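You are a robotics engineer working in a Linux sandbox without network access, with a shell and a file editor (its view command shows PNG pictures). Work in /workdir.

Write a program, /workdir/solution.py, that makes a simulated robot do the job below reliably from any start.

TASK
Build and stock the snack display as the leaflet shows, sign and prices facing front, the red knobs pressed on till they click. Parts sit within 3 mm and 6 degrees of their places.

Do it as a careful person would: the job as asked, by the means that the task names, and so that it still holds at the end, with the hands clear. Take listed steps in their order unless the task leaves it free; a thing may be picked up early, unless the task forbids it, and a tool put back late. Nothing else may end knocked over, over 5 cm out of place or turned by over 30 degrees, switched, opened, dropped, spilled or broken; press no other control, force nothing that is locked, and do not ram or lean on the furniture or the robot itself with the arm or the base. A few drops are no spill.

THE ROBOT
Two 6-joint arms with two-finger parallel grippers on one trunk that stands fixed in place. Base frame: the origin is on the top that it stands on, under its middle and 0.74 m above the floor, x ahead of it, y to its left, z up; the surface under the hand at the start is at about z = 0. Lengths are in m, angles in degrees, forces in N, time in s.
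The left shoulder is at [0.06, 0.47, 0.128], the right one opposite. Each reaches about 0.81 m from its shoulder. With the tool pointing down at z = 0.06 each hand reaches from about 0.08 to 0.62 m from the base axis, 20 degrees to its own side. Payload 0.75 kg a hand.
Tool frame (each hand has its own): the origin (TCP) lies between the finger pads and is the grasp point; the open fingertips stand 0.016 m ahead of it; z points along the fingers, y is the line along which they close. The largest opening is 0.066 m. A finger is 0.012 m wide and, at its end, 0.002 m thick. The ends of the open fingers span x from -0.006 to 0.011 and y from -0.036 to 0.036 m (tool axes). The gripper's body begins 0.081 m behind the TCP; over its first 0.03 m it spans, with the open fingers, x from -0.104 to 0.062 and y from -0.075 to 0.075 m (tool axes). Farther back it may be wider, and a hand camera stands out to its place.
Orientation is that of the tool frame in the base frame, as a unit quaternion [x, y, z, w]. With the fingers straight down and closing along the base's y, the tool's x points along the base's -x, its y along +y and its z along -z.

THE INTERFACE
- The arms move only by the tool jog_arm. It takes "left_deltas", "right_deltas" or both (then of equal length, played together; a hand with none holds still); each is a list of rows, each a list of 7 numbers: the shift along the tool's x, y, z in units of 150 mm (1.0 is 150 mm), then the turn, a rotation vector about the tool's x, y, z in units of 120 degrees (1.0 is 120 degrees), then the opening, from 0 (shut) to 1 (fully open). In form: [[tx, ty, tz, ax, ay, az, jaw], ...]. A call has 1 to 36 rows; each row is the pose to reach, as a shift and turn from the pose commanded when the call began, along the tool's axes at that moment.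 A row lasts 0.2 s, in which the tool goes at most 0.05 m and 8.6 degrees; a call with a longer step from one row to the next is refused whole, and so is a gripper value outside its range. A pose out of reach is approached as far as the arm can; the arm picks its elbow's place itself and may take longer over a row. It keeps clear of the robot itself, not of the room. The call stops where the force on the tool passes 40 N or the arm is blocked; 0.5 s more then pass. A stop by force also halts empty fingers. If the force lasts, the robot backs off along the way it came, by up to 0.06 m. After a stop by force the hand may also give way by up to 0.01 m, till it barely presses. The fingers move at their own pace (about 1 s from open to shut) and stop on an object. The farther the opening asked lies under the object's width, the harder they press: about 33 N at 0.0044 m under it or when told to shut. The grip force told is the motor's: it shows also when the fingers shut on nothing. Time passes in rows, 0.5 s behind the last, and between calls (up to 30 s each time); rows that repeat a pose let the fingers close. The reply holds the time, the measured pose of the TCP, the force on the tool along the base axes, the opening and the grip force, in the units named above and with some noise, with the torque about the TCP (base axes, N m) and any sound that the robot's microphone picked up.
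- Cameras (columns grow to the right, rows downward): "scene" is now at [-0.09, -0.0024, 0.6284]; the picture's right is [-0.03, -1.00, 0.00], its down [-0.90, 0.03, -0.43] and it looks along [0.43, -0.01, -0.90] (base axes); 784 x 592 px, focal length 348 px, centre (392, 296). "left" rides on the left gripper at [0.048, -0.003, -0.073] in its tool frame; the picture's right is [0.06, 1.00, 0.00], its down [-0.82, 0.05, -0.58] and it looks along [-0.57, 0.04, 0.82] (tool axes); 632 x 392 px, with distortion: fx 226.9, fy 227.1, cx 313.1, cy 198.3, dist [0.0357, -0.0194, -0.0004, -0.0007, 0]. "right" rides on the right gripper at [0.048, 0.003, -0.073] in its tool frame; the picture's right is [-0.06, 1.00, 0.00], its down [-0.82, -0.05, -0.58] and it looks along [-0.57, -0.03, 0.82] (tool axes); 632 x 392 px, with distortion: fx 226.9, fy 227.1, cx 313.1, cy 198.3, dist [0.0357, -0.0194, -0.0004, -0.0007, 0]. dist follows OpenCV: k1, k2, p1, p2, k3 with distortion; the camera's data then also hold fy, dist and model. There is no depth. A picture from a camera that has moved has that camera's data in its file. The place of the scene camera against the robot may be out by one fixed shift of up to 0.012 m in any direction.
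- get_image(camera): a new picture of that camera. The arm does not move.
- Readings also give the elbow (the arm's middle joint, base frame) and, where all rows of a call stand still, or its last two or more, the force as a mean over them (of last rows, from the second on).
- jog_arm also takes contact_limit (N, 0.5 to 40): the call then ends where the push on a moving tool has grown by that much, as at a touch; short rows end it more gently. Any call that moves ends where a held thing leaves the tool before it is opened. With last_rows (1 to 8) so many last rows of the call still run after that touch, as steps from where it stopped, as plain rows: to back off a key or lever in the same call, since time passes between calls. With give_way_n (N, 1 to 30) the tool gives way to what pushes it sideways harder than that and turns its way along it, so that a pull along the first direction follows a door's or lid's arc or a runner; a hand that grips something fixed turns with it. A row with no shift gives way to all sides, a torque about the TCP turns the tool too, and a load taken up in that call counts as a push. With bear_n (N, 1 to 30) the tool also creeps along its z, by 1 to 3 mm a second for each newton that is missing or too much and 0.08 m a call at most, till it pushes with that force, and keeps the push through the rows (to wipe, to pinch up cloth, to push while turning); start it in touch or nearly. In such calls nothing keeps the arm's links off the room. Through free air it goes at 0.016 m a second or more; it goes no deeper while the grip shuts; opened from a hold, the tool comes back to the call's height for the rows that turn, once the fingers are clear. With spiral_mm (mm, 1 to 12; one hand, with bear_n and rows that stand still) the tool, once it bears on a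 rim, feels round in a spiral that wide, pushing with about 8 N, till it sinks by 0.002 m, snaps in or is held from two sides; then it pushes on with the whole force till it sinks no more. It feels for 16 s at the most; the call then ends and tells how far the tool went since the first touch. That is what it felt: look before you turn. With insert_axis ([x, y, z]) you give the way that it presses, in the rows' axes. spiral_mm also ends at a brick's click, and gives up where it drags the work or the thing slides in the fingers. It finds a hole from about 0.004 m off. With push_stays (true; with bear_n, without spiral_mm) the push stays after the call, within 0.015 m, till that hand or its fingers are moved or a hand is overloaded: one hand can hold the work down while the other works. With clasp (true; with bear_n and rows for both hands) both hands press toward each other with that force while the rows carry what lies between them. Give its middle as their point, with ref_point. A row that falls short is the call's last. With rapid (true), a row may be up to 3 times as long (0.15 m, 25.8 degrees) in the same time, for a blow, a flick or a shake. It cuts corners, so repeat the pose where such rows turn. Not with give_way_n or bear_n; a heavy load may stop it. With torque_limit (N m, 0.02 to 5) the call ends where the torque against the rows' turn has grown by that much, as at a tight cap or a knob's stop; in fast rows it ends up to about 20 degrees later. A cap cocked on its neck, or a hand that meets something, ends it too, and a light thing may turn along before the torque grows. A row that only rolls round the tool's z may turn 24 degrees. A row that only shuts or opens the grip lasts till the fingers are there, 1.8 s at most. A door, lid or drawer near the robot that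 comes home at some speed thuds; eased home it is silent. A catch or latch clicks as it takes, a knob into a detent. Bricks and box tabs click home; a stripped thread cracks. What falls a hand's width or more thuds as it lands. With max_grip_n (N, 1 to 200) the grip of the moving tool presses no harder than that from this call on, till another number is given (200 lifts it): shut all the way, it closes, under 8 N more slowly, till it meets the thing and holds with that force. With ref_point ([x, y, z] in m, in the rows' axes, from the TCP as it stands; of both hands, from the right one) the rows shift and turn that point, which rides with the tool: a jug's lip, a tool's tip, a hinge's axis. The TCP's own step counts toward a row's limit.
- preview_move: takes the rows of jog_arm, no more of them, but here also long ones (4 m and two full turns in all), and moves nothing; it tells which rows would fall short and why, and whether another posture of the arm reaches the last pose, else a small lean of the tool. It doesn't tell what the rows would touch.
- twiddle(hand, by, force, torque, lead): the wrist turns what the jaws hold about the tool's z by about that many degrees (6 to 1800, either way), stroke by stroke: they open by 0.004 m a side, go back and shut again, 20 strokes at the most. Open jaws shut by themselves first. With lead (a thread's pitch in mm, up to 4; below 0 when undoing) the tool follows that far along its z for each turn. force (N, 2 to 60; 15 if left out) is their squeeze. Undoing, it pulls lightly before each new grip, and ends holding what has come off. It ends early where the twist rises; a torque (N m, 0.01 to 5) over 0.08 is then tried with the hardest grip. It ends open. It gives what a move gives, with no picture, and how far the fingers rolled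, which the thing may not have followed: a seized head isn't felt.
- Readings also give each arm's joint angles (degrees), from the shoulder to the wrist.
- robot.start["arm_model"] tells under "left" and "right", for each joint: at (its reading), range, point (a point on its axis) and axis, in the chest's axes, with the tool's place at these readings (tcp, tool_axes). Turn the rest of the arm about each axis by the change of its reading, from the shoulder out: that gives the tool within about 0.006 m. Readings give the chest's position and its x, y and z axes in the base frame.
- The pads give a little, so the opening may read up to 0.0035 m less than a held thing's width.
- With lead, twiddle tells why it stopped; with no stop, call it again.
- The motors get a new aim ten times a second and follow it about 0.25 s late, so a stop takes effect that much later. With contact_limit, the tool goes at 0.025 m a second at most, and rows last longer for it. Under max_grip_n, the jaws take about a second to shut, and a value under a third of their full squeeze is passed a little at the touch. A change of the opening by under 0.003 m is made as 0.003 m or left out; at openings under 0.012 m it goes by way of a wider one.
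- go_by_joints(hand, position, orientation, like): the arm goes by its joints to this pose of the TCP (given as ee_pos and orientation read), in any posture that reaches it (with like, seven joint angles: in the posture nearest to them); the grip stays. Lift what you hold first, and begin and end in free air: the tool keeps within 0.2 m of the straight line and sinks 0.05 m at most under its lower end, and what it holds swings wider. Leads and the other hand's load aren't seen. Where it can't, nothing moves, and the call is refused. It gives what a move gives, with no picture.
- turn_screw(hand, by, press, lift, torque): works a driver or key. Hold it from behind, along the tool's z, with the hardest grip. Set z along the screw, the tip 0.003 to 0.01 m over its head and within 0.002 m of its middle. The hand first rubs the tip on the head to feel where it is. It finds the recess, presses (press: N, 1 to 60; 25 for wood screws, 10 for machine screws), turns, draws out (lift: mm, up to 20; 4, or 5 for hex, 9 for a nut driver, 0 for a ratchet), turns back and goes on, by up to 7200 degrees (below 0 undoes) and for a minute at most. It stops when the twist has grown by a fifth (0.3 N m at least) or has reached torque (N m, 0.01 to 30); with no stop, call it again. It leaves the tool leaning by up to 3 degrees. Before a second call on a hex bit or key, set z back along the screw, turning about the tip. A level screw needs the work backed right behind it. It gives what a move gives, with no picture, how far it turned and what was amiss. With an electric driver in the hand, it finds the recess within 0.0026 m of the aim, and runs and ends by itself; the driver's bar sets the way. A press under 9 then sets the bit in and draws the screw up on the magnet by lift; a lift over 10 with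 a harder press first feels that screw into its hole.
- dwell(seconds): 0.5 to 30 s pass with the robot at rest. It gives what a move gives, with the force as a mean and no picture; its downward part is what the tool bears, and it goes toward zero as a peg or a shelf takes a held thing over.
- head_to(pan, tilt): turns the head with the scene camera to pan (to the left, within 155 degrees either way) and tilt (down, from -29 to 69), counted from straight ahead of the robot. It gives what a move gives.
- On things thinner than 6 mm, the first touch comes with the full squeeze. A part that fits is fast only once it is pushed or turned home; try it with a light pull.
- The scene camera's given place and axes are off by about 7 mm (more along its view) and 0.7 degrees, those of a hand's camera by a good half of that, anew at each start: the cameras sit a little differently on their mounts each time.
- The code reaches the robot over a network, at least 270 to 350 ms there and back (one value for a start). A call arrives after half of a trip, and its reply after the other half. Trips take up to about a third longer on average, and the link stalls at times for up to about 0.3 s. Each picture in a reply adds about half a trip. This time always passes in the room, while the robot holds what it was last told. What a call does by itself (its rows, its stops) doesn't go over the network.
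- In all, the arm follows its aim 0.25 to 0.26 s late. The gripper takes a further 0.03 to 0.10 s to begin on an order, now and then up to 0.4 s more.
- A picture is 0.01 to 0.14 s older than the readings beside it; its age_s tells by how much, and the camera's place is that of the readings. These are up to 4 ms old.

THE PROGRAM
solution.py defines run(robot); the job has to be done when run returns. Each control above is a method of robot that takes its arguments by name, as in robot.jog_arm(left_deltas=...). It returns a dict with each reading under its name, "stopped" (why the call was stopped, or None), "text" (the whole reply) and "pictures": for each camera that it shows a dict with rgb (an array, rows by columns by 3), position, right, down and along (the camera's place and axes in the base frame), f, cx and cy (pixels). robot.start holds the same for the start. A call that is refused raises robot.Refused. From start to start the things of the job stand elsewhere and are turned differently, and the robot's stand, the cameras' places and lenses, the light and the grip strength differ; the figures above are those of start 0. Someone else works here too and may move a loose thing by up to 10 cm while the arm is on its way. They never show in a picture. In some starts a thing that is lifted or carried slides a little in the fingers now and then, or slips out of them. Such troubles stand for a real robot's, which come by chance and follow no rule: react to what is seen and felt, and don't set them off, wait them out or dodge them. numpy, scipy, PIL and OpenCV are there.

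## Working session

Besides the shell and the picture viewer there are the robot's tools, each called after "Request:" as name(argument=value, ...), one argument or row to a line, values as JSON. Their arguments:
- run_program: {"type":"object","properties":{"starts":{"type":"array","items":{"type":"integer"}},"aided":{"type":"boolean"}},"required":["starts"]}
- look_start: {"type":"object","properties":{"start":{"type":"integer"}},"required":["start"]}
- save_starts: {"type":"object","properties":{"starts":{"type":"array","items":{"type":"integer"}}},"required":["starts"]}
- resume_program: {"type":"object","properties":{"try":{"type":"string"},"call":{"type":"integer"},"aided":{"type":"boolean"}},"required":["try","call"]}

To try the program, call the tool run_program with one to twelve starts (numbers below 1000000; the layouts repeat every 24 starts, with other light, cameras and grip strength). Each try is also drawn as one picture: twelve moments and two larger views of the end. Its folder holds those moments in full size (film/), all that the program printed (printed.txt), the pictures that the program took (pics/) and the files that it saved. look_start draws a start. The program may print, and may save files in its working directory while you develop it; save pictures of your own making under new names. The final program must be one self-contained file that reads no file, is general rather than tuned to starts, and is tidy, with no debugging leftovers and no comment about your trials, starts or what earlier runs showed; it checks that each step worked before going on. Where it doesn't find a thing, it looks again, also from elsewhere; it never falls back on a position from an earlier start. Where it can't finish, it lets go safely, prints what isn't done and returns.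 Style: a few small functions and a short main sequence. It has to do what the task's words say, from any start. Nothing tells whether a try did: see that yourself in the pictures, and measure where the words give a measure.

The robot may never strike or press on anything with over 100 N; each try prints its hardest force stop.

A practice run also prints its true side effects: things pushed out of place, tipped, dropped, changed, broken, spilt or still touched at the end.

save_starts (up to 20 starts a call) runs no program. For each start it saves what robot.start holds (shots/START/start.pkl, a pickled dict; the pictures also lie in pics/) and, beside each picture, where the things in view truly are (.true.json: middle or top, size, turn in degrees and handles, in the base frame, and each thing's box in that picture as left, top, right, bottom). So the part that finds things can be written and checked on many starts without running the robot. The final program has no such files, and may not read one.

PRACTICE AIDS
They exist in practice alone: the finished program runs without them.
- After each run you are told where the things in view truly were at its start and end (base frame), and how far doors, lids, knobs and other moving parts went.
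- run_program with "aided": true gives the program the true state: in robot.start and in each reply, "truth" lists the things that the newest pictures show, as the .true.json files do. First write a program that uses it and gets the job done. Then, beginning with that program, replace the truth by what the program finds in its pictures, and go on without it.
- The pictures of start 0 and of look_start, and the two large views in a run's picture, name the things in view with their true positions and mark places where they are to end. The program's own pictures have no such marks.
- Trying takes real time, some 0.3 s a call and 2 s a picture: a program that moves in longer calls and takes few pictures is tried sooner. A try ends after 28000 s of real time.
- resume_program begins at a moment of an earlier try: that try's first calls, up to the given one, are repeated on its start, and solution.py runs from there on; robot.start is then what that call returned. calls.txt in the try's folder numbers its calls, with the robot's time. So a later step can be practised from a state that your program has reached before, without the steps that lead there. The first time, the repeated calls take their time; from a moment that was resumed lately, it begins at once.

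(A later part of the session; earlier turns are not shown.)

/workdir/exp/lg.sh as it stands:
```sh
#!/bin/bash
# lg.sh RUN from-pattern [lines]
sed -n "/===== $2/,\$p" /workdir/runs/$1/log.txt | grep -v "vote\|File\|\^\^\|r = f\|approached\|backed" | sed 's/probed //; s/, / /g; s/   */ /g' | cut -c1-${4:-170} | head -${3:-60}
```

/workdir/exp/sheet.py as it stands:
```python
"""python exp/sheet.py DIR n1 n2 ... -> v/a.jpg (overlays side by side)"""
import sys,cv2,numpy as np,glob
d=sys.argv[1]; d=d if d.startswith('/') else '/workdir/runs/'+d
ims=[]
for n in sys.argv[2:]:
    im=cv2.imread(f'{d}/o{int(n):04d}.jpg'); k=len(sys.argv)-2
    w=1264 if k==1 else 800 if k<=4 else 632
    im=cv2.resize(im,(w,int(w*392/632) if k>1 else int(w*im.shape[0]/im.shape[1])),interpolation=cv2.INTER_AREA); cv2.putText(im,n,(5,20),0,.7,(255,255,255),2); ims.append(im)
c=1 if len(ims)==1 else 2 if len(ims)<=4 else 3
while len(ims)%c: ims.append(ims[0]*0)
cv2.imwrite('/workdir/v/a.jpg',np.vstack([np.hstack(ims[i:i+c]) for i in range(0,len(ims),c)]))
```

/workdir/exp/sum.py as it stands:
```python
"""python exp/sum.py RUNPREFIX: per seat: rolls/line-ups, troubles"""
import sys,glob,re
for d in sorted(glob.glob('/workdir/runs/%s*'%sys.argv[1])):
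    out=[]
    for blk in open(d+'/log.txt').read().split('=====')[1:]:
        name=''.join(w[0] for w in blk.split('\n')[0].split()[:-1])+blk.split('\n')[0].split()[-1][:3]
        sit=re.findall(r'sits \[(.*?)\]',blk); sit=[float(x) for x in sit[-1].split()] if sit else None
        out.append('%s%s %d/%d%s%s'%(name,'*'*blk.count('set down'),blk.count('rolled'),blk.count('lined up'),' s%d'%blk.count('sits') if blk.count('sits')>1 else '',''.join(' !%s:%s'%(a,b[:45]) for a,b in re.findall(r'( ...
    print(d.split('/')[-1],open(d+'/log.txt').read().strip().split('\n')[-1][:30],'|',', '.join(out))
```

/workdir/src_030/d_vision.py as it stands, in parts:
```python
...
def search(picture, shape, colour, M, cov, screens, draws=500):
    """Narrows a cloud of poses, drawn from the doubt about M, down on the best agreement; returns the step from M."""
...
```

```bash
cd /workdir && python exp/sum.py 030 | cut -c1-220; exp/lg.sh 030_start83 "lower blue bag" 70 200
```

```text
030_start72  641 1368.7 end; cpu 265 | pre 0/0, lmas 2/7 s3, rmas 2/7 s2, hea* 1/2 s3, lkno 0/0 !171:the knob is not where it was, lkno 1/4, pre 0/0, rkno* 2/6, lris 1/2 s4, rris 1/4 s3, lshe 1/2 s4, ushe 1/2 s3, ugbag 1
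030_start73  847 1774.4 end; cpu 317 | pre 0/0, lmas 1/4 s3, rmas 1/2 s2, hea 1/2 s3, lkno 1/2, rkno* 1/3, lris 1/3 s4, rris 1/2 s3, lshe 1/2 s4, ushe 2/4 s3, ugbag 3/10 s3, upbag* 5/18 s3 !446:the pink bag has shifted i
030_start74  703 1471.3 end; cpu 283 | pre 0/0, lmas 1/4 s3, rmas 8/22 s2, hea 1/4 s3, lkno 1/4, rkno 1/2, lris* 1/2 s4, rris* 1/2 s3, lshe* 1/2 s4, ushe* 1/2 s3, ugbag 1/2 s4, upbag 1/4 s4, ubbag 1/2 s4, lgbag 1/3 s3, l
030_start75  762 1616.8 end; cpu 295 | pre 0/0, lmas* 8/30 s2 !132:the mast does not go in, lmas 2/4 s3, rmas 2/6 s2, hea 1/2 s3, lkno 1/3, rkno 1/4, lris 1/2 s4, rris 1/2 s3, lshe 1/2 s4, ushe 1/3 s3, ugbag 1/2 s4, upba
030_start76  752 1613.3 end; cpu 320 | pre** 0/0, lmas 1/2 s3, rmas 1/2 s2, hea 2/4 s3, lkno 1/2, rkno 1/2, lris 1/4 s4, rris 1/2 s3, lshe 1/3 s4, ushe 1/2 s3, ugbag 1/4 s4, upbag 1/2 s4, ubbag 1/2 s4, lgbag 1/3 s3, lpba
030_start77  699 1486.2 end; cpu 265 | pre 0/0, lmas 1/4 s3, rmas 1/2 s2, hea 2/4 s3, lkno 1/2, rkno 1/3, lris 1/2 s4, rris 1/3 s3, lshe 1/2 s4, ushe 3/9 s3, ugbag 1/4 s3, upbag* 1/2 s4, ubbag 1/4 s4, lgbag* 1/4 s3, lpba
030_start78  818 1705.7 end; cpu 315 | pre 0/0, lmas 1/2 s3, rmas 1/2 s2, hea 1/4 s3, lkno 1/2, rkno 1/4 !189:the left arm cannot reach that far, lris 1/2 s4, rris 2/6 s3, lshe 2/4 s4, ushe 1/4 s3, ugbag 2/5 s3, upbag* 1
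030_start79  677 1505.8 end; cpu 266 | pre 0/0, lmas 1/2 s3, rmas 1/4 s2, hea 1/3 s2, lkno 1/2, rkno 1/2, lris 1/2 s4, rris 1/2 s3, lshe 2/5 s4, ushe 1/2 s3, ugbag* 1/2 s4, upbag* 2/6 s4, ubbag* 1/2 s4, lgbag* 2/4 s3, lp
030_start80  602 1240.7 end; cpu 229 | pre 0/0, lmas 1/3 s3, rmas 1/2 s2, hea 1/2 s3, lkno 1/2, rkno 1/3, lris 1/2 s4, rris 1/4 s3, lshe 1/2 s4, ushe 1/2 s3, ugbag 1/4 s4, upbag 1/4 s4, ubbag 3/11 s4, lgbag 1/2 s3, lpbag
030_start81  754 1566.5 end; cpu 281 | pre 0/0, lmas 2/5 s3, rmas 1/2 s2, hea 1/2 s3, lkno 1/3, rkno 1/4, lris 1/2 s4, rris 3/8 s3, lshe 1/2 s4, ushe 1/2 s3, ugbag 1/2 s4, upbag* 1/2 s4, ubbag 3/9 s4, lgbag* 1/4 s3, lpba
030_start82  838 1680.3 end; cpu 322 | pre 0/0, lmas 3/7 s3, rmas 3/9 s4, hea* 1/2 s3, lkno 1/3, rkno* 3/6, lris 1/2 s4, rris 2/8 s3, lshe 1/2 s4, ushe 0/0 s2 !374:the fingers shut on 0 mm, which is not the sh, ushe 7/19
030_start83  688 1465.2 end; cpu 345 | pre 0/0, lmas 1/4 s6 !70:the mast does not sit in its place, lmas 1/2 s3, pre 0/0, rmas 3/7 s2, hea* 1/2 s2, lkno 1/4, rkno 1/2, lris 1/2 s4, rris 1/2 s3, lshe 1/2 s4, ushe 1/2 s3, 
 607 1346.0 ===== lower blue bag
 607 1346.0 sits [ 47.7 180. -29.8 0.1 0.1 -160.2] False
 608 1354.1 pick blue bag [309. -47. 40.] right w52@0,61 lean10 cost7.0 to [ 0.2 -0.12]
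 609 1355.7 grip 66.0 -> 65.5 0.0 tool moved [0.2 0.4 0.5]
 611 1359.4 look blue_bag:ok(e0.66 p0.67 s7 n158 d0.8/0.7)
 615 1369.1 grip 0.0 -> 48.0 5.5 tool moved [0.3 0.1 0.3]
 617 1371.1 look blue_bag:ok(e0.85 p0.99 s1 n147 d0.8/0.2)
 617 1371.1 in hand [ 0.1 0.7 -1.6 -0.1 -0.2 0.1]
 617 1371.1 set down
 619 1379.2 look blue_bag:ok(e0.69 p0.98 s0 n147 d0.0/0.1)
 622 1385.6 grip 66.0 -> 65.8 0.0 tool moved [ 0.5 -0.6 -1.8]
 624 1387.8 look blue_bag:ok(e0.66 p0.67 s2 n163 d0.4/0.4)
 625 1395.8 pick blue bag [ 200. -121. 40.] left w52@0,75 lean-30 cost3.9
 626 1397.0 grip 66.0 -> 65.8 0.0 tool moved [-0.2 -0.1 -0.4]
 628 1402.9 look blue_bag:ok(e0.81 p0.93 s12 n156 d2.9/0.2)
 631 1410.3 grip 0.0 -> 48.8 5.8 tool moved [ 0.7 -0.3 0.1]
 633 1412.6 look blue_bag:ok(e0.79 p0.96 s6 n170 d1.6/1.0)
 633 1412.6 in hand [ 0.6 2.1 -0.7 -0.9 -0.4 0.1]
 633 1412.6 insert [-4.5 4.5 11.6 16.5 7.5 0. ]
 635 1418.6 look plinth:ok(e0.96 p0.88 s0 n29 d0.1/0.0) shelf:ok(e0.88 p0.98 s1 n205 d0.7/0.3) blue_bag:ok(e0.83 p0.96 s1 n168 d0.4/0.2)
 635 1418.6 [11.9 -8.6 35.1 20.3 8.4 0.1] F [-1.2 -0.9 -1.0] came over
 636 1422.1 [-3.8 4.0 19.2 16.6 7.4 0.1] F [-3.7 3.8 -0.3] lined up False
 638 1423.7 look plinth:ok(e0.89 p0.35 s0 n33 d0.2/0.0) shelf:ok(e0.84 p0.94 s0 n365 d0.3/0.2) blue_bag:ok(e0.84 p0.99 s0 n169 d0.4/0.2)
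 638 1423.7 [-4.4 4.0 11.5 16.4 7.5 -0.3] F [-3.1 2.7 0.0] lined up True
 644 1431.8 look plinth:ok(e0.81 p0.40 s1 n40 d0.2/0.1) shelf:ok(e0.74 p0.73 s0 n447 d0.3/0.2) blue_bag:okW(e0.77 p0.62 s3 n140 d5.6/1.1)
 644 1431.8 roll [-2.4,3.9,7.5] [-0.4,0.4,3.1] [0.1,-0.5,1.2] [-0.4,0.3,-0.4] [-0.3,2.9,-2.9]
 644 1431.8 [-0.1 -0.2 -7.2 1.6 0.4 1.0] F [-5.3 2.4 5.5] rolled True
 646 1435.9 look plinth:unseen shelf:ok(e0.76 p0.92 s0 n415 d0.2/0.1) blue_bag:okW(e0.79 p0.72 s1 n143 d4.7/5.0)
 648 1439.9 look plinth:unseen shelf:ok(e0.71 p0.99 s0 n358 d0.3/0.0) blue_bag:ok(e0.77 p0.85 s7 n146 d2.4/1.7)
 648 1439.9 [-1.2 2.3 -8.9 -1.0 0.3 0.6] F [2.3 -3.5 5.3] sunk True
 648 1439.9 leave; in hand [ 0.9 -8.2 -2.6 -7.1 -0.6 1.1]
 649 1443.7 grip 60.0 -> 59.7 0.1 tool moved [ 0.5 3.6 -2.9]
 651 1445.7 look plinth:ok(e0.84 p0.49 s0 n40 d0.1/0.1) blue_bag:NO(e0.37 p0.77 s13 n119 d12.1/6.1)
 653 1450.5 look plinth:ok(e0.87 p0.82 s0 n195 d0.3/0.1) blue_bag:ok(e0.57 p0.79 s13 n93 d15.4/21.6)
 653 1450.5 sits [ -0.2 -8.4 -12.7 -21.6 -0.5 -0.1] False
 656 1459.1 look plinth:ok(e0.87 p0.81 s1 n149 d0.2/0.1) blue_bag:ok(e0.57 p0.89 s1 n96 d5.0/4.4)
 656 1459.1 sits [ -1.3 -12.9 -14.2 -25.9 0.3 -0.4] False
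 656 1459.1 sits [ -1.3 -12.9 -14.2 -25.9 0.3 -0.4] False
 656 1459.1 TROUBLE in verify : the blue bag does not sit in its place
 656 1459.1 recover
 656 1459.1 glance
 657 1459.1 look green_bag:NO(e0.37 p0.71 s0 n48 d0.1/0.0)
 658 1465.2 glance
 659 1465.2 look green_bag:NO(e0.41 p0.70 s0 n48 d0.1/0.0)
 659 1465.2 glance
 660 1465.2 look green_bag:NO(e0.41 p0.70 s0 n48 d0.1/0.0)
 660 1465.2 sits [ 0.1 -0.2 -1.4 -0.5 0.2 0.2] True
 660 1465.2 ===== lower blue bag
 660 1465.2 sits [ -1.2 -14.1 -13. -26.1 0.6 0.1] False
 660 1465.2 TROUBLE in install : no hand can take the blue bag any further
 660 1465.2 recover
 660 1465.2 glance
 661 1465.2 look green_bag:NO(e0.42 p0.70 s0 n48 d0.1/0.0)
 661 1465.2 glance
 662 1465.2 look green_bag:NO(e0.41 p0.70 s0 n48 d0.1/0.0)
 662 1465.2 glance
 663 1465.2 look green_bag:NO(e0.41 p0.70 s0 n48 d0.1/0.0)
 663 1465.2 sits [ 0. -0.3 0.1 -0.7 0.1 0.1] True
 663 1465.2 ===== lower blue bag
 663 1465.2 sits [ -1.1 -14.5 -13. -26.2 0.7 0.4] False
 663 1465.2 TROUBLE in install : no hand can take the blue bag any further
 663 1465.2 recover
 663 1465.2 glance
 664 1465.2 look green_bag:NO(e0.42 p0.70 s0 n48 d0.1/0.0)
 664 1465.2 glance
 665 1465.2 look green_bag:NO(e0.42 p0.70 s0 n48 d0.1/0.0)
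 665 1465.2 glance
 666 1465.2 look
 666 1465.2 sits [ 0. -0.3 0.1 -0.7 0.1 0.1] True
 666 1465.2 ===== lower blue bag
```

```bash
cd /workdir && python exp/sheet.py 030_start83 638 644 646 648 651 653; sed -n '/^#6[34][0-9] /p' runs/030_start83/replies.txt | python -c "
import sys,re
for l in sys.stdin:
    m=re.match(r'#(\d+) (\w+) (\{.*?\}) (\{.*\})',l); d=eval(m.group(4)); print(m.group(1),m.group(3),d['left_ee_pos'],d['left_contact_force'],d['left_width'],d['left_joint angles'],d['stopped'])"
```

```text
630 {'left_deltas': 5} [0.2042, -0.1229, 0.0674] [0.7, -0.3, 0.2] 0.0658 [70.6, 41.0, 0.0, 63.1, 21.8, 54.9, -59.0] None
631 {'left_deltas': 2, 'max_grip_n': 6} [0.2049, -0.1232, 0.0676] [0.6, -0.1, 0.9] 0.0488 [70.6, 41.0, 0.0, 63.1, 21.7, 54.7, -59.1] None
632 {'left_deltas': 6} [0.2055, -0.1237, 0.0959] [1.5, -4.1, -0.9] 0.0478 [70.6, 39.9, 0.0, 59.3, 20.1, 59.5, -56.4] None
634 {'left_deltas': 19} [0.3322, 0.1724, 0.142] [-1.2, -0.9, -1.0] 0.0478 [31.1, -5.0, 0.0, 127.1, 63.0, 39.9, -111.8] None
636 {'left_deltas': 5} [0.3489, 0.1556, 0.1285] [-3.7, 3.8, -0.3] 0.0478 [33.4, 0.5, 0.0, 121.5, 57.2, 38.2, -105.4] None
637 {'left_deltas': 4} [0.3495, 0.1558, 0.1212] [-3.1, 2.7, 0.0] 0.0478 [33.2, 1.4, 0.0, 122.1, 58.8, 37.5, -107.8] None
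639 {'left_deltas': 2} [0.3504, 0.1518, 0.1189] [-3.3, 2.5, -0.7] 0.0478 [34.4, 2.5, 0.0, 119.5, 52.3, 38.4, -100.1] None
640 {'left_deltas': 2} [0.3511, 0.1503, 0.1167] [-3.5, 2.7, -0.5] 0.0478 [35.8, 3.2, 0.0, 117.2, 44.9, 39.3, -91.5] None
641 {'left_deltas': 2} [0.3524, 0.1475, 0.1161] [-4.0, 2.9, 0.8] 0.0478 [36.8, 4.2, 0.0, 114.8, 39.4, 40.8, -85.4] None
642 {'left_deltas': 2} [0.3553, 0.1426, 0.1155] [-3.0, 2.3, 2.7] 0.048 [38.0, 5.8, 0.0, 111.6, 34.1, 42.9, -79.1] None
643 {'left_deltas': 3} [0.3579, 0.1356, 0.1137] [-5.3, 2.4, 5.5] 0.048 [39.3, 8.0, 0.0, 107.6, 29.2, 45.9, -73.3] None
645 {'left_deltas': 2, 'contact_limit': 25} [0.3585, 0.13, 0.1105] [-1.4, 0.5, 6.2] 0.048 [40.0, 9.3, 0.0, 106.3, 28.2, 46.4, -72.5] None
647 {'left_deltas': 3, 'contact_limit': 25} [0.3583, 0.1324, 0.109] [2.3, -3.5, 5.3] 0.048 [38.0, 8.6, 0.0, 109.4, 36.5, 44.1, -81.0] None
649 {'left_deltas': 2, 'max_grip_n': 200} [0.3588, 0.1359, 0.1063] [2.1, -2.2, 1.6] 0.0597 [37.6, 8.5, 0.0, 110.0, 36.7, 43.9, -82.0] None
```

View /workdir/v/a.jpg

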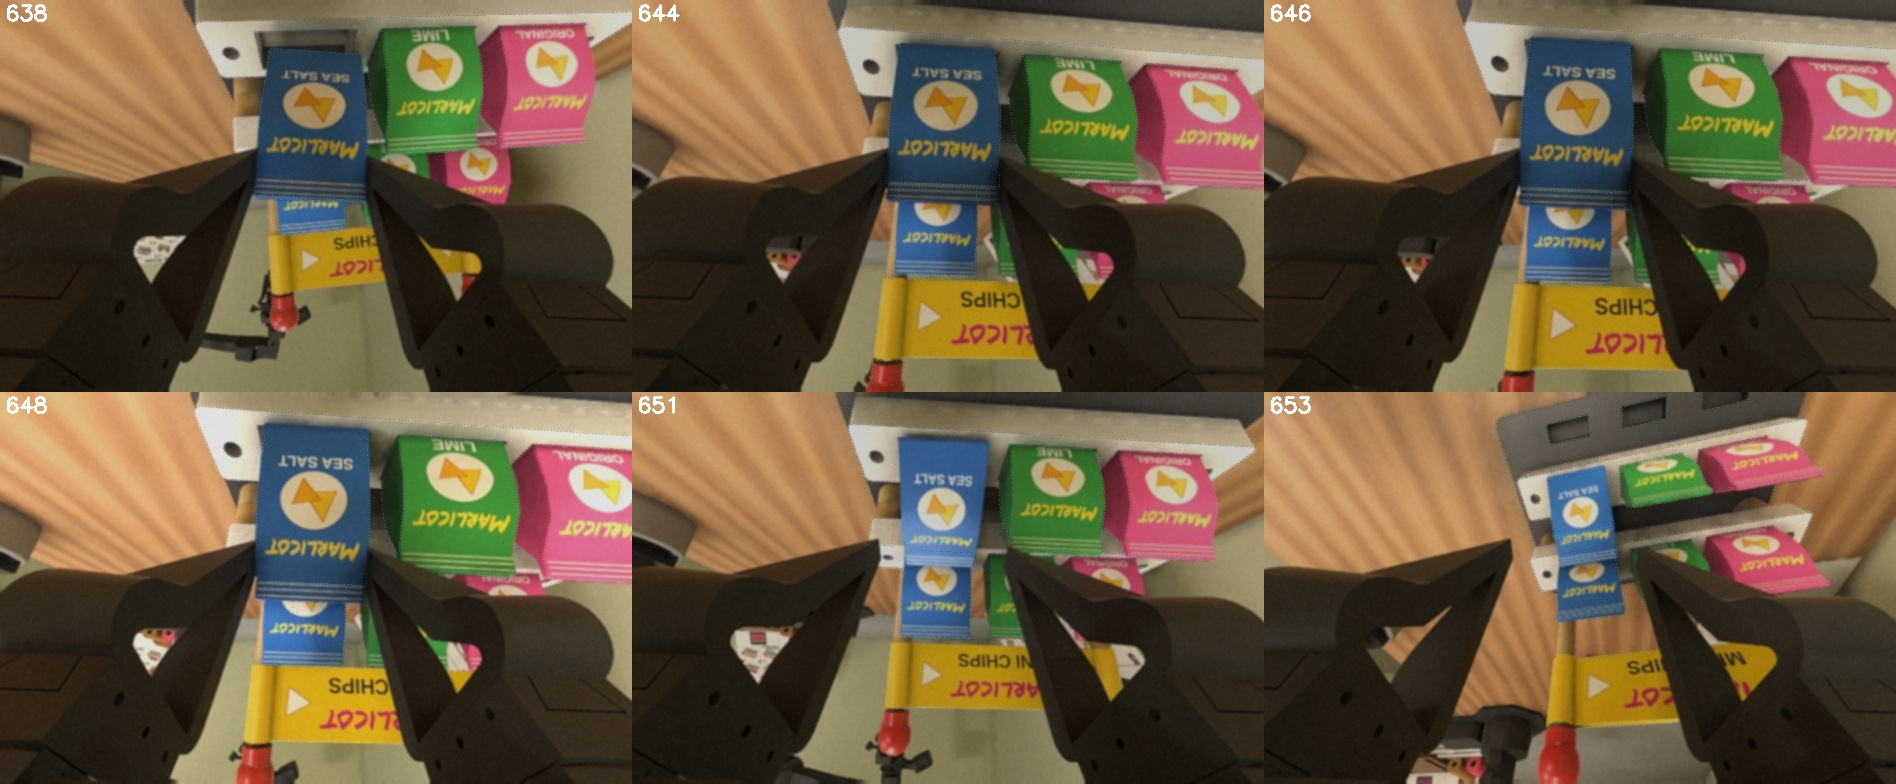

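```bash
cd /workdir && cat > exp/sunk.py <<'EOF'
import re,glob,sys,collections,numpy as np
res=collections.defaultdict(list)
for f in sorted(sum([glob.glob('/workdir/runs/%s_start*/log.txt'%r) for r in sys.argv[1].split(',')],[])):
    seat=None; last=None
    for l in open(f):
        if '=====' in l: seat=l.split('=====')[1].strip(); last=None
        m=re.search(r'probed (\[.*?\]) F (\[.*?\]) sunk (\w+)',l)
        if m:
            last=eval(m.group(1)); 
            if m.group(3)=='False': res[seat.split()[-1]].append((last,'nosink',f.split('/')[-2],seat)); last=None
        if last and 'leave;' in l: hand=l.split('in hand')[1].strip()
        if last and 'TROUBLE in' in l: res[seat.split()[-1]].append((last,'BAD',f.split('/')[-2],seat)); last=None
        if last and ' glance' in l: res[seat.split()[-1]].append((last,'ok',f.split('/')[-2],seat)); last=None
for k,v in res.items():
    z=np.array([a[0][2] for a in v if a[1]=='ok']); print(k,len(z),'ok; z pct',np.percentile(z,[0,5,50,90,95,98,100]).round(1))
    for a in sorted(v,key=lambda a:-a[0][2]):
        if a[1]!='ok' or a[0][2]>np.percentile(z,97): print('    ',*a)
EOF
python exp/sunk.py 027,028,030
```

```text
tag 52 ok; z pct [-12.9 -12.6 -12.  -10.6  -9.6  -8.3  -8.2]
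     [-0.6, -1.1, -4.3, -1.1, 0.4, 0.0] nosink 027_start52 blue tag
     [-0.5, -0.4, -5.2, -0.6, 0.3, 0.0] nosink 028_start68 blue tag
     [-0.3, 0.3, -8.2, 0.1, 0.3, 0.2] ok 030_start82 green tag
     [-0.4, 0.2, -8.3, -0.4, -0.5, -0.1] ok 030_start76 pink tag
bag 71 ok; z pct [-19.7 -17.8 -15.9 -13.2 -12.3 -12.1  -9.4]
     [1.4, -12.0, -1.9, -28.1, 1.0, -0.1] nosink 027_start53 upper green bag
     [4.4, -1.6, -2.8, -1.4, -0.5, -3.7] nosink 027_start50 lower pink bag
     [0.5, -3.6, -5.3, -13.4, -0.5, 0.1] nosink 027_start49 upper green bag
     [-4.3, -0.8, -7.2, -1.4, 1.0, -0.2] nosink 028_start70 lower blue bag
     [3.0, -0.9, -8.9, -5.6, 0.1, -0.5] nosink 027_start50 lower pink bag
     [-1.2, 2.3, -8.9, -1.0, 0.3, 0.6] BAD 030_start83 lower blue bag
     [-0.8, -2.1, -9.2, -5.3, -0.1, 0.1] nosink 027_start50 lower pink bag
     [-1.1, -1.3, -9.4, 0.1, 0.6, -0.2] ok 030_start78 lower green bag
     [0.8, 2.8, -11.8, 0.3, 0.1, -0.4] BAD 027_start50 lower pink bag
     [1.1, 1.8, -12.1, 1.1, -0.5, 0.1] ok 030_start81 lower pink bag
     [-0.4, 0.6, -12.2, 0.9, -0.3, -0.0] ok 030_start82 lower green bag
     [-0.2, 1.4, -14.7, 0.0, 0.0, 0.2] BAD 027_start49 upper green bag
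     [2.3, 7.5, -22.5, 6.2, -1.3, 0.4] nosink 027_start50 lower pink bag
riser 24 ok; z pct [-16.  -15.8 -14.6 -10.5 -10.1  -9.6  -9.2]
     [0.6, 0.4, -5.0, 0.2, -0.6, 0.2] nosink 030_start78 right riser
     [-0.0, 0.3, -5.3, 0.1, -1.1, 0.7] nosink 027_start54 right riser
     [0.4, -0.2, -5.8, -0.0, -1.1, 0.3] nosink 027_start54 right riser
     [0.3, 0.1, -6.2, 0.0, -0.4, 0.3] nosink 030_start81 right riser
     [0.7, -0.2, -9.2, -0.1, -0.5, 0.3] ok 030_start78 right riser
shelf 23 ok; z pct [-13.9 -13.7 -13.3 -11.8 -11.5  -9.7  -8.3]
     [0.4, 0.1, -7.6, 0.7, -0.3, 0.0] nosink 027_start54 lower shelf
     [-0.6, -0.4, -8.3, -0.5, 0.4, 0.0] ok 030_start76 lower shelf
mast 23 ok; z pct [-13.9 -13.  -10.3  -8.1  -7.7  -7.2  -6.8]
     [0.7, 0.8, -3.6, 0.6, -0.8, 0.1] nosink 028_start69 left mast
     [0.1, 0.6, -4.6, 0.2, -0.3, -0.1] nosink 028_start60 right mast
     [-0.3, 1.1, -6.0, 0.2, 0.9, 0.0] nosink 028_start64 right mast
     [1.0, 0.8, -6.0, 0.7, -0.6, 0.0] nosink 028_start67 left mast
     [-0.5, 1.0, -6.1, -0.1, 0.8, -0.1] nosink 028_start64 right mast
     [-0.3, 0.1, -6.8, 0.3, 0.2, 0.0] ok 030_start81 right mast
     [-0.2, 0.4, -13.0, -0.3, 0.2, -0.1] BAD 030_start83 left mast
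header 12 ok; z pct [-68.8 -68.6 -67.3 -64.6 -64.4 -64.3 -64.3]
     [0.3, 0.9, -13.0, 2.5, -3.9, 0.8] nosink 028_start67 header
     [-0.5, -1.5, -64.3, 0.2, 0.0, 0.5] ok 030_start80 header
     [0.4, 0.3, -68.7, -0.4, -1.4, -0.3] BAD 028_start67 header
     [-0.3, 0.8, -71.6, -0.8, 0.1, -0.3] BAD 028_start67 header
```

```bash
cd /workdir && for s in "030_start83 left mast" "030_start82 upper shelf"; do set -- $s; echo "#### $s"; exp/lg.sh $1 "$2 $3" 48 190 | grep -v "grip \|approached"; done
```

```text
#### 030_start83 left mast
 34 98.6 ===== left mast
 34 98.6 sits [126.7 102.6 -9. 0.2 -0.3 179.2] False
 34 98.6 sits [129.1 207.1 -8.4 -0.2 -0. 179.1] False
 35 140.5 pick mast [393. -80. 104.] left w18@0,130 lean60 cost0.1
 38 146.5 look mast:ok(e0.71 p0.99 s11 n196 d4.4/0.4)
 44 157.9 look mast:ok(e0.71 p0.92 s4 n192 d2.6/1.0)
 44 157.9 in hand [ 0.3 -1.6 -4.2 -0.8 -0.2 -0. ]
 44 157.9 insert [ 0. 3.7 8.3 18. 0. 0. ]
 47 172.5 look plinth:ok(e0.92 p1.00 s2 n72 d1.8/0.4) mast:ok(e0.69 p0.11 s1 n193 d0.7/0.4)
 47 172.5 [-40.8 7.0 54.4 21.6 0.2 0.1] F [-2.6 3.0 -1.5] came over
 48 176.7 [-0.9 4.4 18.2 18.3 0.3 0.0] F [-3.2 5.5 0.2] lined up False
 50 178.4 look plinth:ok(e0.89 p0.89 s1 n58 d0.8/0.1) mast:ok(e0.70 p0.23 s0 n193 d0.1/0.0)
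 50 178.4 [2.4 4.7 6.6 18.4 -0.3 0.1] F [-2.6 4.8 0.3] lined up False
 52 181.6 look plinth:ok(e0.90 p0.91 s0 n61 d0.3/0.0) mast:ok(e0.71 p0.22 s0 n192 d0.0/0.0)
 52 181.6 [2.0 4.6 7.5 18.2 0.2 0.1] F [-2.8 5.4 0.2] lined up False
 54 184.6 look plinth:ok(e0.90 p0.95 s0 n61 d0.3/0.1) mast:ok(e0.71 p0.22 s0 n190 d0.1/0.0)
 54 184.6 [0.0 5.3 8.8 18.3 0.1 -0.2] F [-3.5 5.2 -0.9] lined up True
 60 192.5 look plinth:ok(e0.86 p0.99 s1 n57 d0.9/0.3) mast:ok(e0.68 p0.06 s3 n181 d1.6/0.2)
 60 192.5 roll [-1.0,3.0,4.8] [0.5,0.2,1.5] [0.1,-0.7,-0.5] [-0.2,-1.1,-5.1] [-0.4,-1.0,-8.7]
 60 192.5 [2.9 -0.2 -9.0 -0.1 -0.2 0.4] F [-3.8 6.1 0.3] rolled True
 62 195.6 look plinth:ok(e0.86 p0.95 s1 n65 d0.6/0.0) mast:ok(e0.72 p0.08 s1 n178 d0.6/0.2)
 62 195.6 [-0.2 0.4 -13.0 -0.3 0.2 -0.1] F [1.7 -3.2 3.6] sunk True
 62 195.6 leave; in hand [ 1. -1.3 -3.7 -0.7 -0.2 -0. ]
 65 201.2 look plinth:ok(e0.83 p0.98 s2 n79 d1.7/0.2) mast:okW(e0.60 p0.45 s3 n185 d10.0/0.4)
 65 201.2 sits [ 2.1 -0.3 -9.1 -1.4 -0.8 -0. ] False
 67 205.8 look plinth:ok(e0.87 p0.99 s0 n235 d0.4/0.2) mast:ok(e0.69 p1.00 s17 n37 d15.6/17.8)
 67 205.8 sits [-11.8 4.6 -13.1 5.7 15.7 -0.2] False
 70 213.8 look plinth:ok(e0.85 p0.97 s1 n113 d1.1/0.1) mast:ok(e0.47 p0.90 s10 n59 d23.5/15.8)
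 70 213.8 sits [-25.5 13.1 -30.1 14.7 28.7 -0.8] False
 70 213.8 sits [-25.5 13.1 -30.1 14.7 28.7 -0.8] False
 70 213.8 TROUBLE in verify : the mast does not sit in its place
 70 213.8 recover
 70 213.8 glance
 71 213.8 look mast:NO(e0.21 p0.21 s0 n39 d0.8/0.0)
 71 213.8 detect mast 0.54 [526. 23. 126.] up [-0. 0. 1.]
 72 220.7 glance
 73 220.7 look
 73 220.7 glance
 74 220.7 look
 74 220.7 ===== left mast
 74 220.7 sits [ -7.1 0.7 13. -0.1 -0. 179. ] False
 74 220.7 sits [129.4 207. -8.6 -0.2 -0. 179. ] False
 74 220.7 pick mast [526. 23. 126.] right w18@0,130 lean50 cost0.5
 78 236.5 look mast:okW(e0.57 p0.86 s15 n190 d9.5/0.4)
#### 030_start82 upper shelf
 365 790.6 ===== upper shelf
 365 790.6 sits [-327.7 -92. -61.3 -0.1 -0.5 -178.5] False
 365 790.6 pick shelf [313. 321. 12.] left w13@33,27 lean30 cost1.6
 370 805.5 look shelf:ok(e0.86 p0.61 s3 n575 d1.4/0.4)
 372 809.2 look shelf:ok(e0.78 p1.00 s1 n585 d0.3/0.1)
 374 813.9 TROUBLE in pick : the fingers shut on 0 mm which is not the shelf
 374 813.9 recover
 376 817.9 glance
 377 817.9 look shelf:NO(e0.24 p0.20 s2 n167 d0.8/0.3)
 377 817.9 detect shelf 0.94 [260. 291. 12.] up [ 0. -0. 1.]
 378 824.7 glance
 379 824.7 look
 379 824.7 search shelf
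 381 828.2 look shelf:ok(e0.88 p1.00 s3 n477 d1.2/0.2)
 381 828.2 detect shelf 0 [260. 290. 12.] up [ 0. -0. 1.]
 381 828.2 glance
 382 828.2 look
 382 828.2 sits [-0.3 -1. -1. 0.4 -0.1 0.1] True
 382 828.2 ===== upper shelf
 382 828.2 sits [-294.7 -143.7 -61. 0.2 0. 175.5] False
 382 828.2 pick shelf [260. 290. 12.] left w13@33,28 lean20 cost3.0
 385 837.8 look shelf:ok(e0.84 p1.00 s1 n511 d0.5/0.1)
 387 841.2 look shelf:ok(e0.81 p1.00 s0 n594 d0.3/0.1)
 391 848.3 look shelf:ok(e0.82 p0.98 s1 n396 d0.6/0.6)
 391 848.3 in hand [ 0.1 0.5 -1.3 0.2 0. 0.4]
 391 848.3 insert [ 0. -1.2 5.2 13.5 0. 0. ]
 394 859.2 look plinth:ok(e0.92 p0.97 s2 n155 d0.9/0.2) shelf:ok(e0.83 p0.95 s1 n397 d0.2/0.2) riser:ok(e0.75 p0.94 s0 n91 d0.2/0.1) riser:ok(e0.70 p1.00 s0 n93 d0.2/0.2)
 394 859.2 [1.1 -45.8 20.5 15.3 0.8 0.2] F [-0.3 -0.4 -0.6] came over
 395 862.9 [0.7 -2.2 10.7 13.5 -0.0 0.1] F [-2.6 6.9 -3.3] lined up False
 397 864.5 look plinth:ok(e0.91 p0.99 s1 n187 d0.5/0.1) shelf:ok(e0.85 p0.94 s0 n398 d0.1/0.1) riser:unseen riser:unseen
 397 864.5 [0.2 -2.5 3.9 13.4 0.1 -0.0] F [-3.6 5.4 -1.6] lined up True
 402 870.7 look plinth:ok(e0.90 p0.96 s1 n210 d0.4/0.1) shelf:ok(e0.84 p0.93 s1 n400 d0.2/0.3) riser:unseen riser:unseen
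 402 870.7 roll [0.3,-0.9,2.4] [0.4,-0.6,0.7] [1.0,0.2,1.0] [1.7,1.1,1.3]
 402 870.7 [2.0 -0.6 0.5 3.4 -0.1 -0.2] F [-4.6 7.0 3.0] rolled False
 403 874.5 [0.3 -1.2 10.6 13.4 0.2 0.0] F [-1.6 2.3 -1.1] lined up False
 405 876.1 look plinth:ok(e0.92 p0.98 s1 n186 d0.7/0.2) shelf:ok(e0.86 p0.96 s1 n397 d0.1/0.3) riser:unseen riser:unseen
 405 876.1 [0.7 -2.3 6.2 14.0 0.0 -0.0] F [-1.7 2.5 -2.0] lined up True
 410 882.5 look plinth:ok(e0.91 p0.96 s1 n207 d0.6/0.0) shelf:ok(e0.86 p0.93 s4 n404 d0.3/0.5) riser:unseen riser:unseen
 410 882.5 roll [0.4,-0.7,3.9] [-0.5,-0.5,0.6] [0.5,0.2,0.8] [0.8,0.7,1.3]
 410 882.5 [0.9 -1.2 0.6 3.2 -0.1 -0.1] F [-3.2 6.6 3.3] rolled False
 411 885.9 [0.1 -0.7 9.8 8.0 0.3 0.3] F [-1.1 0.2 -0.2] lined up False
 413 887.5 look plinth:ok(e0.91 p0.97 s1 n201 d0.2/0.1) shelf:ok(e0.84 p0.94 s0 n406 d0.0/0.2) riser:unseen riser:unseen
 413 887.5 [0.1 -3.6 2.6 7.6 0.0 -0.1] F [-1.4 1.2 -1.1] lined up False
```

```bash
cd /workdir && python exp/sheet.py 030_start83 62 65 67 70 78 80; cat src/d_vision.py | sed -n 95,244p
```

```text
        gain = balance(small, camera.gains)
        self.rgb = rgb * gain
        hue, chroma, light = hue_chroma_light(cv2.GaussianBlur(self.rgb, (0, 0), 0.7))
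        drift = cv2.resize(table_hue(small * gain), tuple(self.size)) - TABLE_HUE
        self.colours = hue - drift * (abs(hue - 60) < 30), chroma, light
        ray = unit(TABLE_RGB)
        self.vivid = 2 * self.rgb - (self.rgb @ ray)[..., None] * ray

    def tint(self, colour):
        """How much each pixel looks like the colour."""
        if colour not in self.cache:
            self.cache[colour] = np.prod([ramp(v, *r) for v, r in zip(self.colours, TINTS[colour])], 0).astype(np.float32)
        return self.cache[colour]

    def softened(self, colour, scale):
        if (colour, scale) not in self.cache:
            self.cache[colour, scale] = cv2.GaussianBlur(np.dstack([self.vivid, self.tint(colour)]), (0, 0), 0.5 * scale)
        return self.cache[colour, scale]


def contrast(a, b):
    """Colour difference, as it would be in good light."""
    return norm(a - b) * 200 / (70 + (a + b).sum(-1) / 6)


def behind(planes, eye, points, margin):
    """Which points a convex solid, grown by margin, hides from the eye."""
    slope = (points - eye) @ planes[:, :3].T + 1e-12
    share = (planes[:, 3] + margin - planes[:, :3] @ eye) / slope
    return np.where(slope < 0, share, 0).max(1).clip(0) < np.where(slope > 0, share, 1).min(1).clip(None, 1)


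class Outline:
    """The points of a shape's edges that a picture can show, with their pixels and outward normals."""

    def __init__(self, picture, shape, M, screens=(), gap=3.0):
        eye = inv(M)[:3, 3]
        facing = (shape.normals * (eye - shape.points)[:, None]).sum(-1) > 0
        rim = facing[:, 0] != facing[:, 1]
        k = np.nonzero(rim | (facing.all(1) & shape.sharp))[0]
        seen = carry(M, shape.points[k])
        along = picture.project(seen + shape.steps[k] @ M[:3, :3].T) - picture.project(seen)
        walked = np.floor(np.cumsum(np.minimum(norm(along) / gap, 1)))
        keep = (np.diff(walked, prepend=0) > 0) & (seen[:, Z] > 0.02)
        k, seen, along = k[keep], seen[keep], along[keep]
        keep = np.ones(len(k), bool)
        for planes in shape.planes:
            keep &= ~behind(planes, eye, shape.points[k], -0.2 * MM)
        self.whole = max(keep.sum(), 1)
        keep &= picture.shows(picture.project(seen))
        for planes, N, margin in screens:
            keep[keep] = ~behind(planes, N[:3, 3], carry(N, seen[keep]), margin)
        k, seen, along = k[keep], seen[keep], along[keep]
        self.points, self.pixels, self.outer = shape.points[k], picture.project(seen), rim[k] & shape.painted[k]
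        across = unit(along)[:, ::-1] * [1, -1]
        outward = picture.project(seen + MM * shape.normals[k].sum(1) @ M[:3, :3].T) - self.pixels
        self.normals = across * np.where((across * outward).sum(1) < 0, -1, 1)[:, None]
        ray = np.c_[self.normals, -(self.normals * seen[:, :2]).sum(1) / seen[:, Z]] * picture.focal / seen[:, 2:] @ M[:3, :3]
        self.slopes = np.c_[ray, np.cross(self.points, ray)]
        if not shape.turns:
            self.slopes[:, 5] = 0

    def __len__(self):
        return len(self.points)


def agreement(picture, colour, outline, poses, scale):
    """For each pose, how well the outline lies on edges that have the part's colour inside."""
    pixels = picture.project(carry(poses, outline.points))
    inner, outer = (lookup(picture.softened(colour, scale), pixels + s * (scale + 0.4) * outline.normals) for s in (-1, 1))
    edge = contrast(inner[..., :3], outer[..., :3])
    edge /= edge + 30
    marks = np.where(outline.outer, edge * (0.3 + 0.7 * inner[..., 3]) + 0.6 * (inner[..., 3] - outer[..., 3]), 0.8 * edge)
    return np.where(picture.shows(pixels, 2), marks, 0.25).mean(-1)


def search(picture, shape, colour, M, cov, screens, draws=500):
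    """Narrows a cloud of poses, drawn from the doubt about M, down on the best agreement; returns the step from M."""
    values, vectors = np.linalg.eigh(cov)
    root = vectors * np.sqrt(values.clip(0))
    mean, spread = np.zeros(6), np.eye(6) * 2.0
    for _ in range(7):
        outline = Outline(picture, shape, M @ motion(root @ mean), screens, 4.0)
        if len(outline) < 8:
            break
        scatter = np.median(norm(outline.slopes @ root @ np.linalg.cholesky(spread)))
        if scatter < 0.6:
            break
        cloud = RANDOM.multivariate_normal(mean, spread, draws, method='cholesky')
        thickness = picture.focal * 2 * np.median(shape.blocks[:, 3:5].min(1)) / norm(carry(M, outline.points)).mean()
        scale = int(2 ** np.clip(np.round(np.log2(min(scatter / 2.5, thickness / 4))), 0, 3))
        marks = agreement(picture, colour, outline, M @ motion(cloud @ root.T), scale) - 0.004 * (cloud ** 2).sum(1)
        best = cloud[np.argsort(-marks)[:draws // 25]]
        weights = np.linspace(1, 0.1, len(best)) ** 2
        mean = np.average(best, 0, weights)
        spread = 1.3 * np.cov(best.T, aweights=weights) + 0.06 * spread
    return root @ mean


def nearest_edges(picture, outline, reach):
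    """How far along its normal each outline point finds an edge, and how clear that is."""
    offsets = np.arange(-reach - 1.5, reach + 1.6, 0.5)
    lines = outline.pixels[:, None] + offsets[:, None] * outline.normals[:, None]
    beside = (outline.normals[:, ::-1] * [1, -1])[:, None]
    profile = sum(lookup(picture.vivid, lines + k * beside) for k in (-1, 0, 1)) / 3
    rise = norm(profile[:, 4:] - profile[:, :-4])
    before, here, after = rise[:, :-2], rise[:, 1:-1], rise[:, 2:]
    strength = contrast(profile[:, 5:-1], profile[:, 1:-5]) * (here >= before) * (here > after)
    at = np.arange(len(outline)), (strength / (strength + 25) * np.exp(-0.5 * (offsets[3:-3] / (0.6 * reach)) ** 2)).argmax(1)
    between = (before[at] - after[at]) / (before[at] - 2 * here[at] + after[at] - 1e-6)
    return offsets[3:-3][at[1]] + 0.25 * between.clip(-1, 1), ((strength[at] - 5) / 15).clip(0, 1)


class Fit:
    """The pose near M in which a shape's outline matches a picture, and what that tells beyond the prior."""

    NOISE, SWELL, FLOOR = 0.7, 0.3, doubt(0.12, 0.12, 0.08, 0.08)

    def __init__(self, picture, shape, colour, M, cov, screens=(), draws=500):
        self.step = search(picture, shape, colour, M, cov, screens, draws) if draws else np.zeros(6)
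        self.edges = self.shown = self.count = self.merit = 0
        for reach in (4, 3, 2, 2):
            self.outline = outline = Outline(picture, shape, M @ motion(self.step), screens)
            if len(outline) < 8:
                return
            weights = self.settle(outline, *nearest_edges(picture, outline, reach), reach, cov)
        self.pose = M @ motion(self.step)
        self.count, self.shown, self.edges = len(outline), len(outline) / outline.whole, weights.mean()
        inside = lookup(picture.tint(colour), (outline.pixels - 2 * outline.normals)[None])[0]
        self.paint = inside[outline.outer].mean() if outline.outer.any() else 0.5
        self.surprise = self.step @ np.linalg.solve(cov + np.linalg.inv(self.information + 1e-3 * np.eye(6)), self.step)
        self.merit = self.edges - 0.004 * self.surprise

    def settle(self, outline, distances, clarity, reach, cov):
        """Robust least squares on the edges; all outer edges may swell together, as blur and glare make them."""
        slopes = np.c_[outline.slopes, outline.outer]
        aims = distances + outline.slopes @ self.step
        swell = 0.0
        for _ in range(5):
            weights = clarity / (1 + ((aims - slopes @ np.r_[self.step, swell]) / (0.45 * reach)) ** 2) ** 2
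            H, b = (slopes.T * weights) @ slopes / self.NOISE ** 2, (slopes.T * weights) @ aims / self.NOISE ** 2
            H[6, 6] += self.SWELL ** -2
            information, pull = H[:6, :6] - np.outer(H[6, :6], H[6, :6]) / H[6, 6], b[:6] - H[6, :6] * b[6] / H[6, 6]
            self.step = cov @ np.linalg.solve(np.eye(6) + information @ cov, pull)
            swell = (b[6] - H[6, :6] @ self.step) / H[6, 6]
        damping = np.linalg.inv(np.eye(6) + information @ self.FLOOR)
        self.information, self.pull = damping @ information, damping @ pull
        return weights

[ WARN:0@0.056] global loadsave.cpp:275 findDecoder imread_('/workdir/runs/030_start83/o0080.jpg'): can't open/read file: check file path/integrity
Traceback (most recent call last):
  File "/workdir/exp/sheet.py", line 8, in <module>
    im=cv2.resize(im,(w,int(w*392/632) if k>1 else int(w*im.shape[0]/im.shape[1])),interpolation=cv2.INTER_AREA); cv2.putText(im,n,(5,20),0,.7,(255,255,255),2); ims.append(im)
cv2.error: OpenCV(4.12.0) /io/opencv/modules/imgproc/src/resize.cpp:4208: error: (-215:Assertion failed) !ssize.empty() in function 'resize'
```

View /workdir/v/a.jpg

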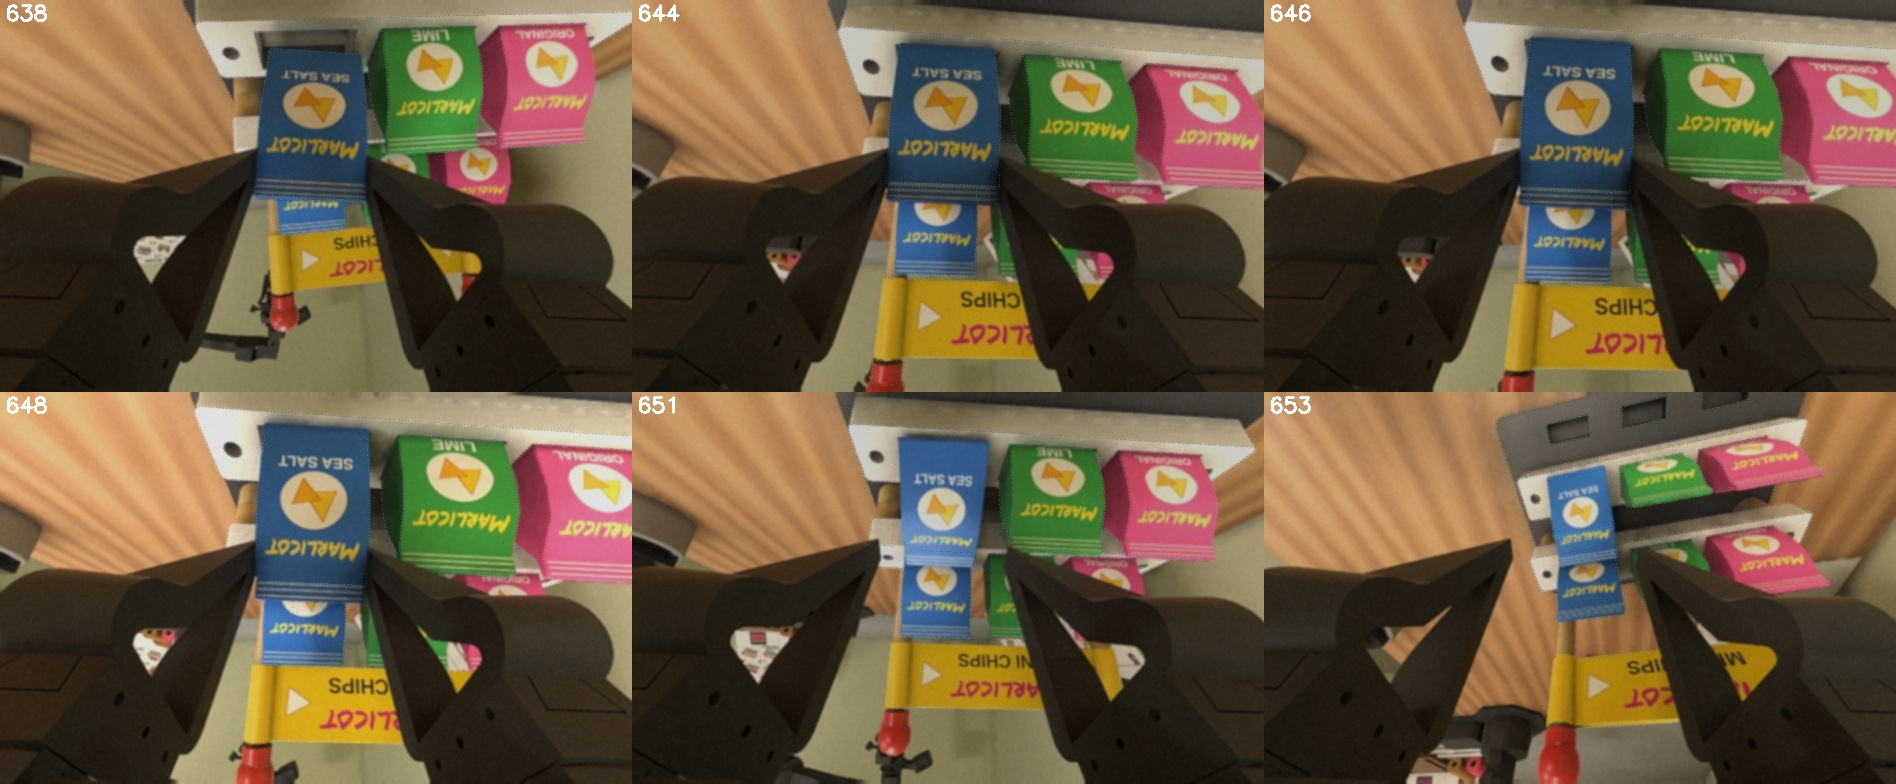

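```bash
cd /workdir && python exp/sheet.py 030_start83 65 67 70
```

```text
(no output)
```

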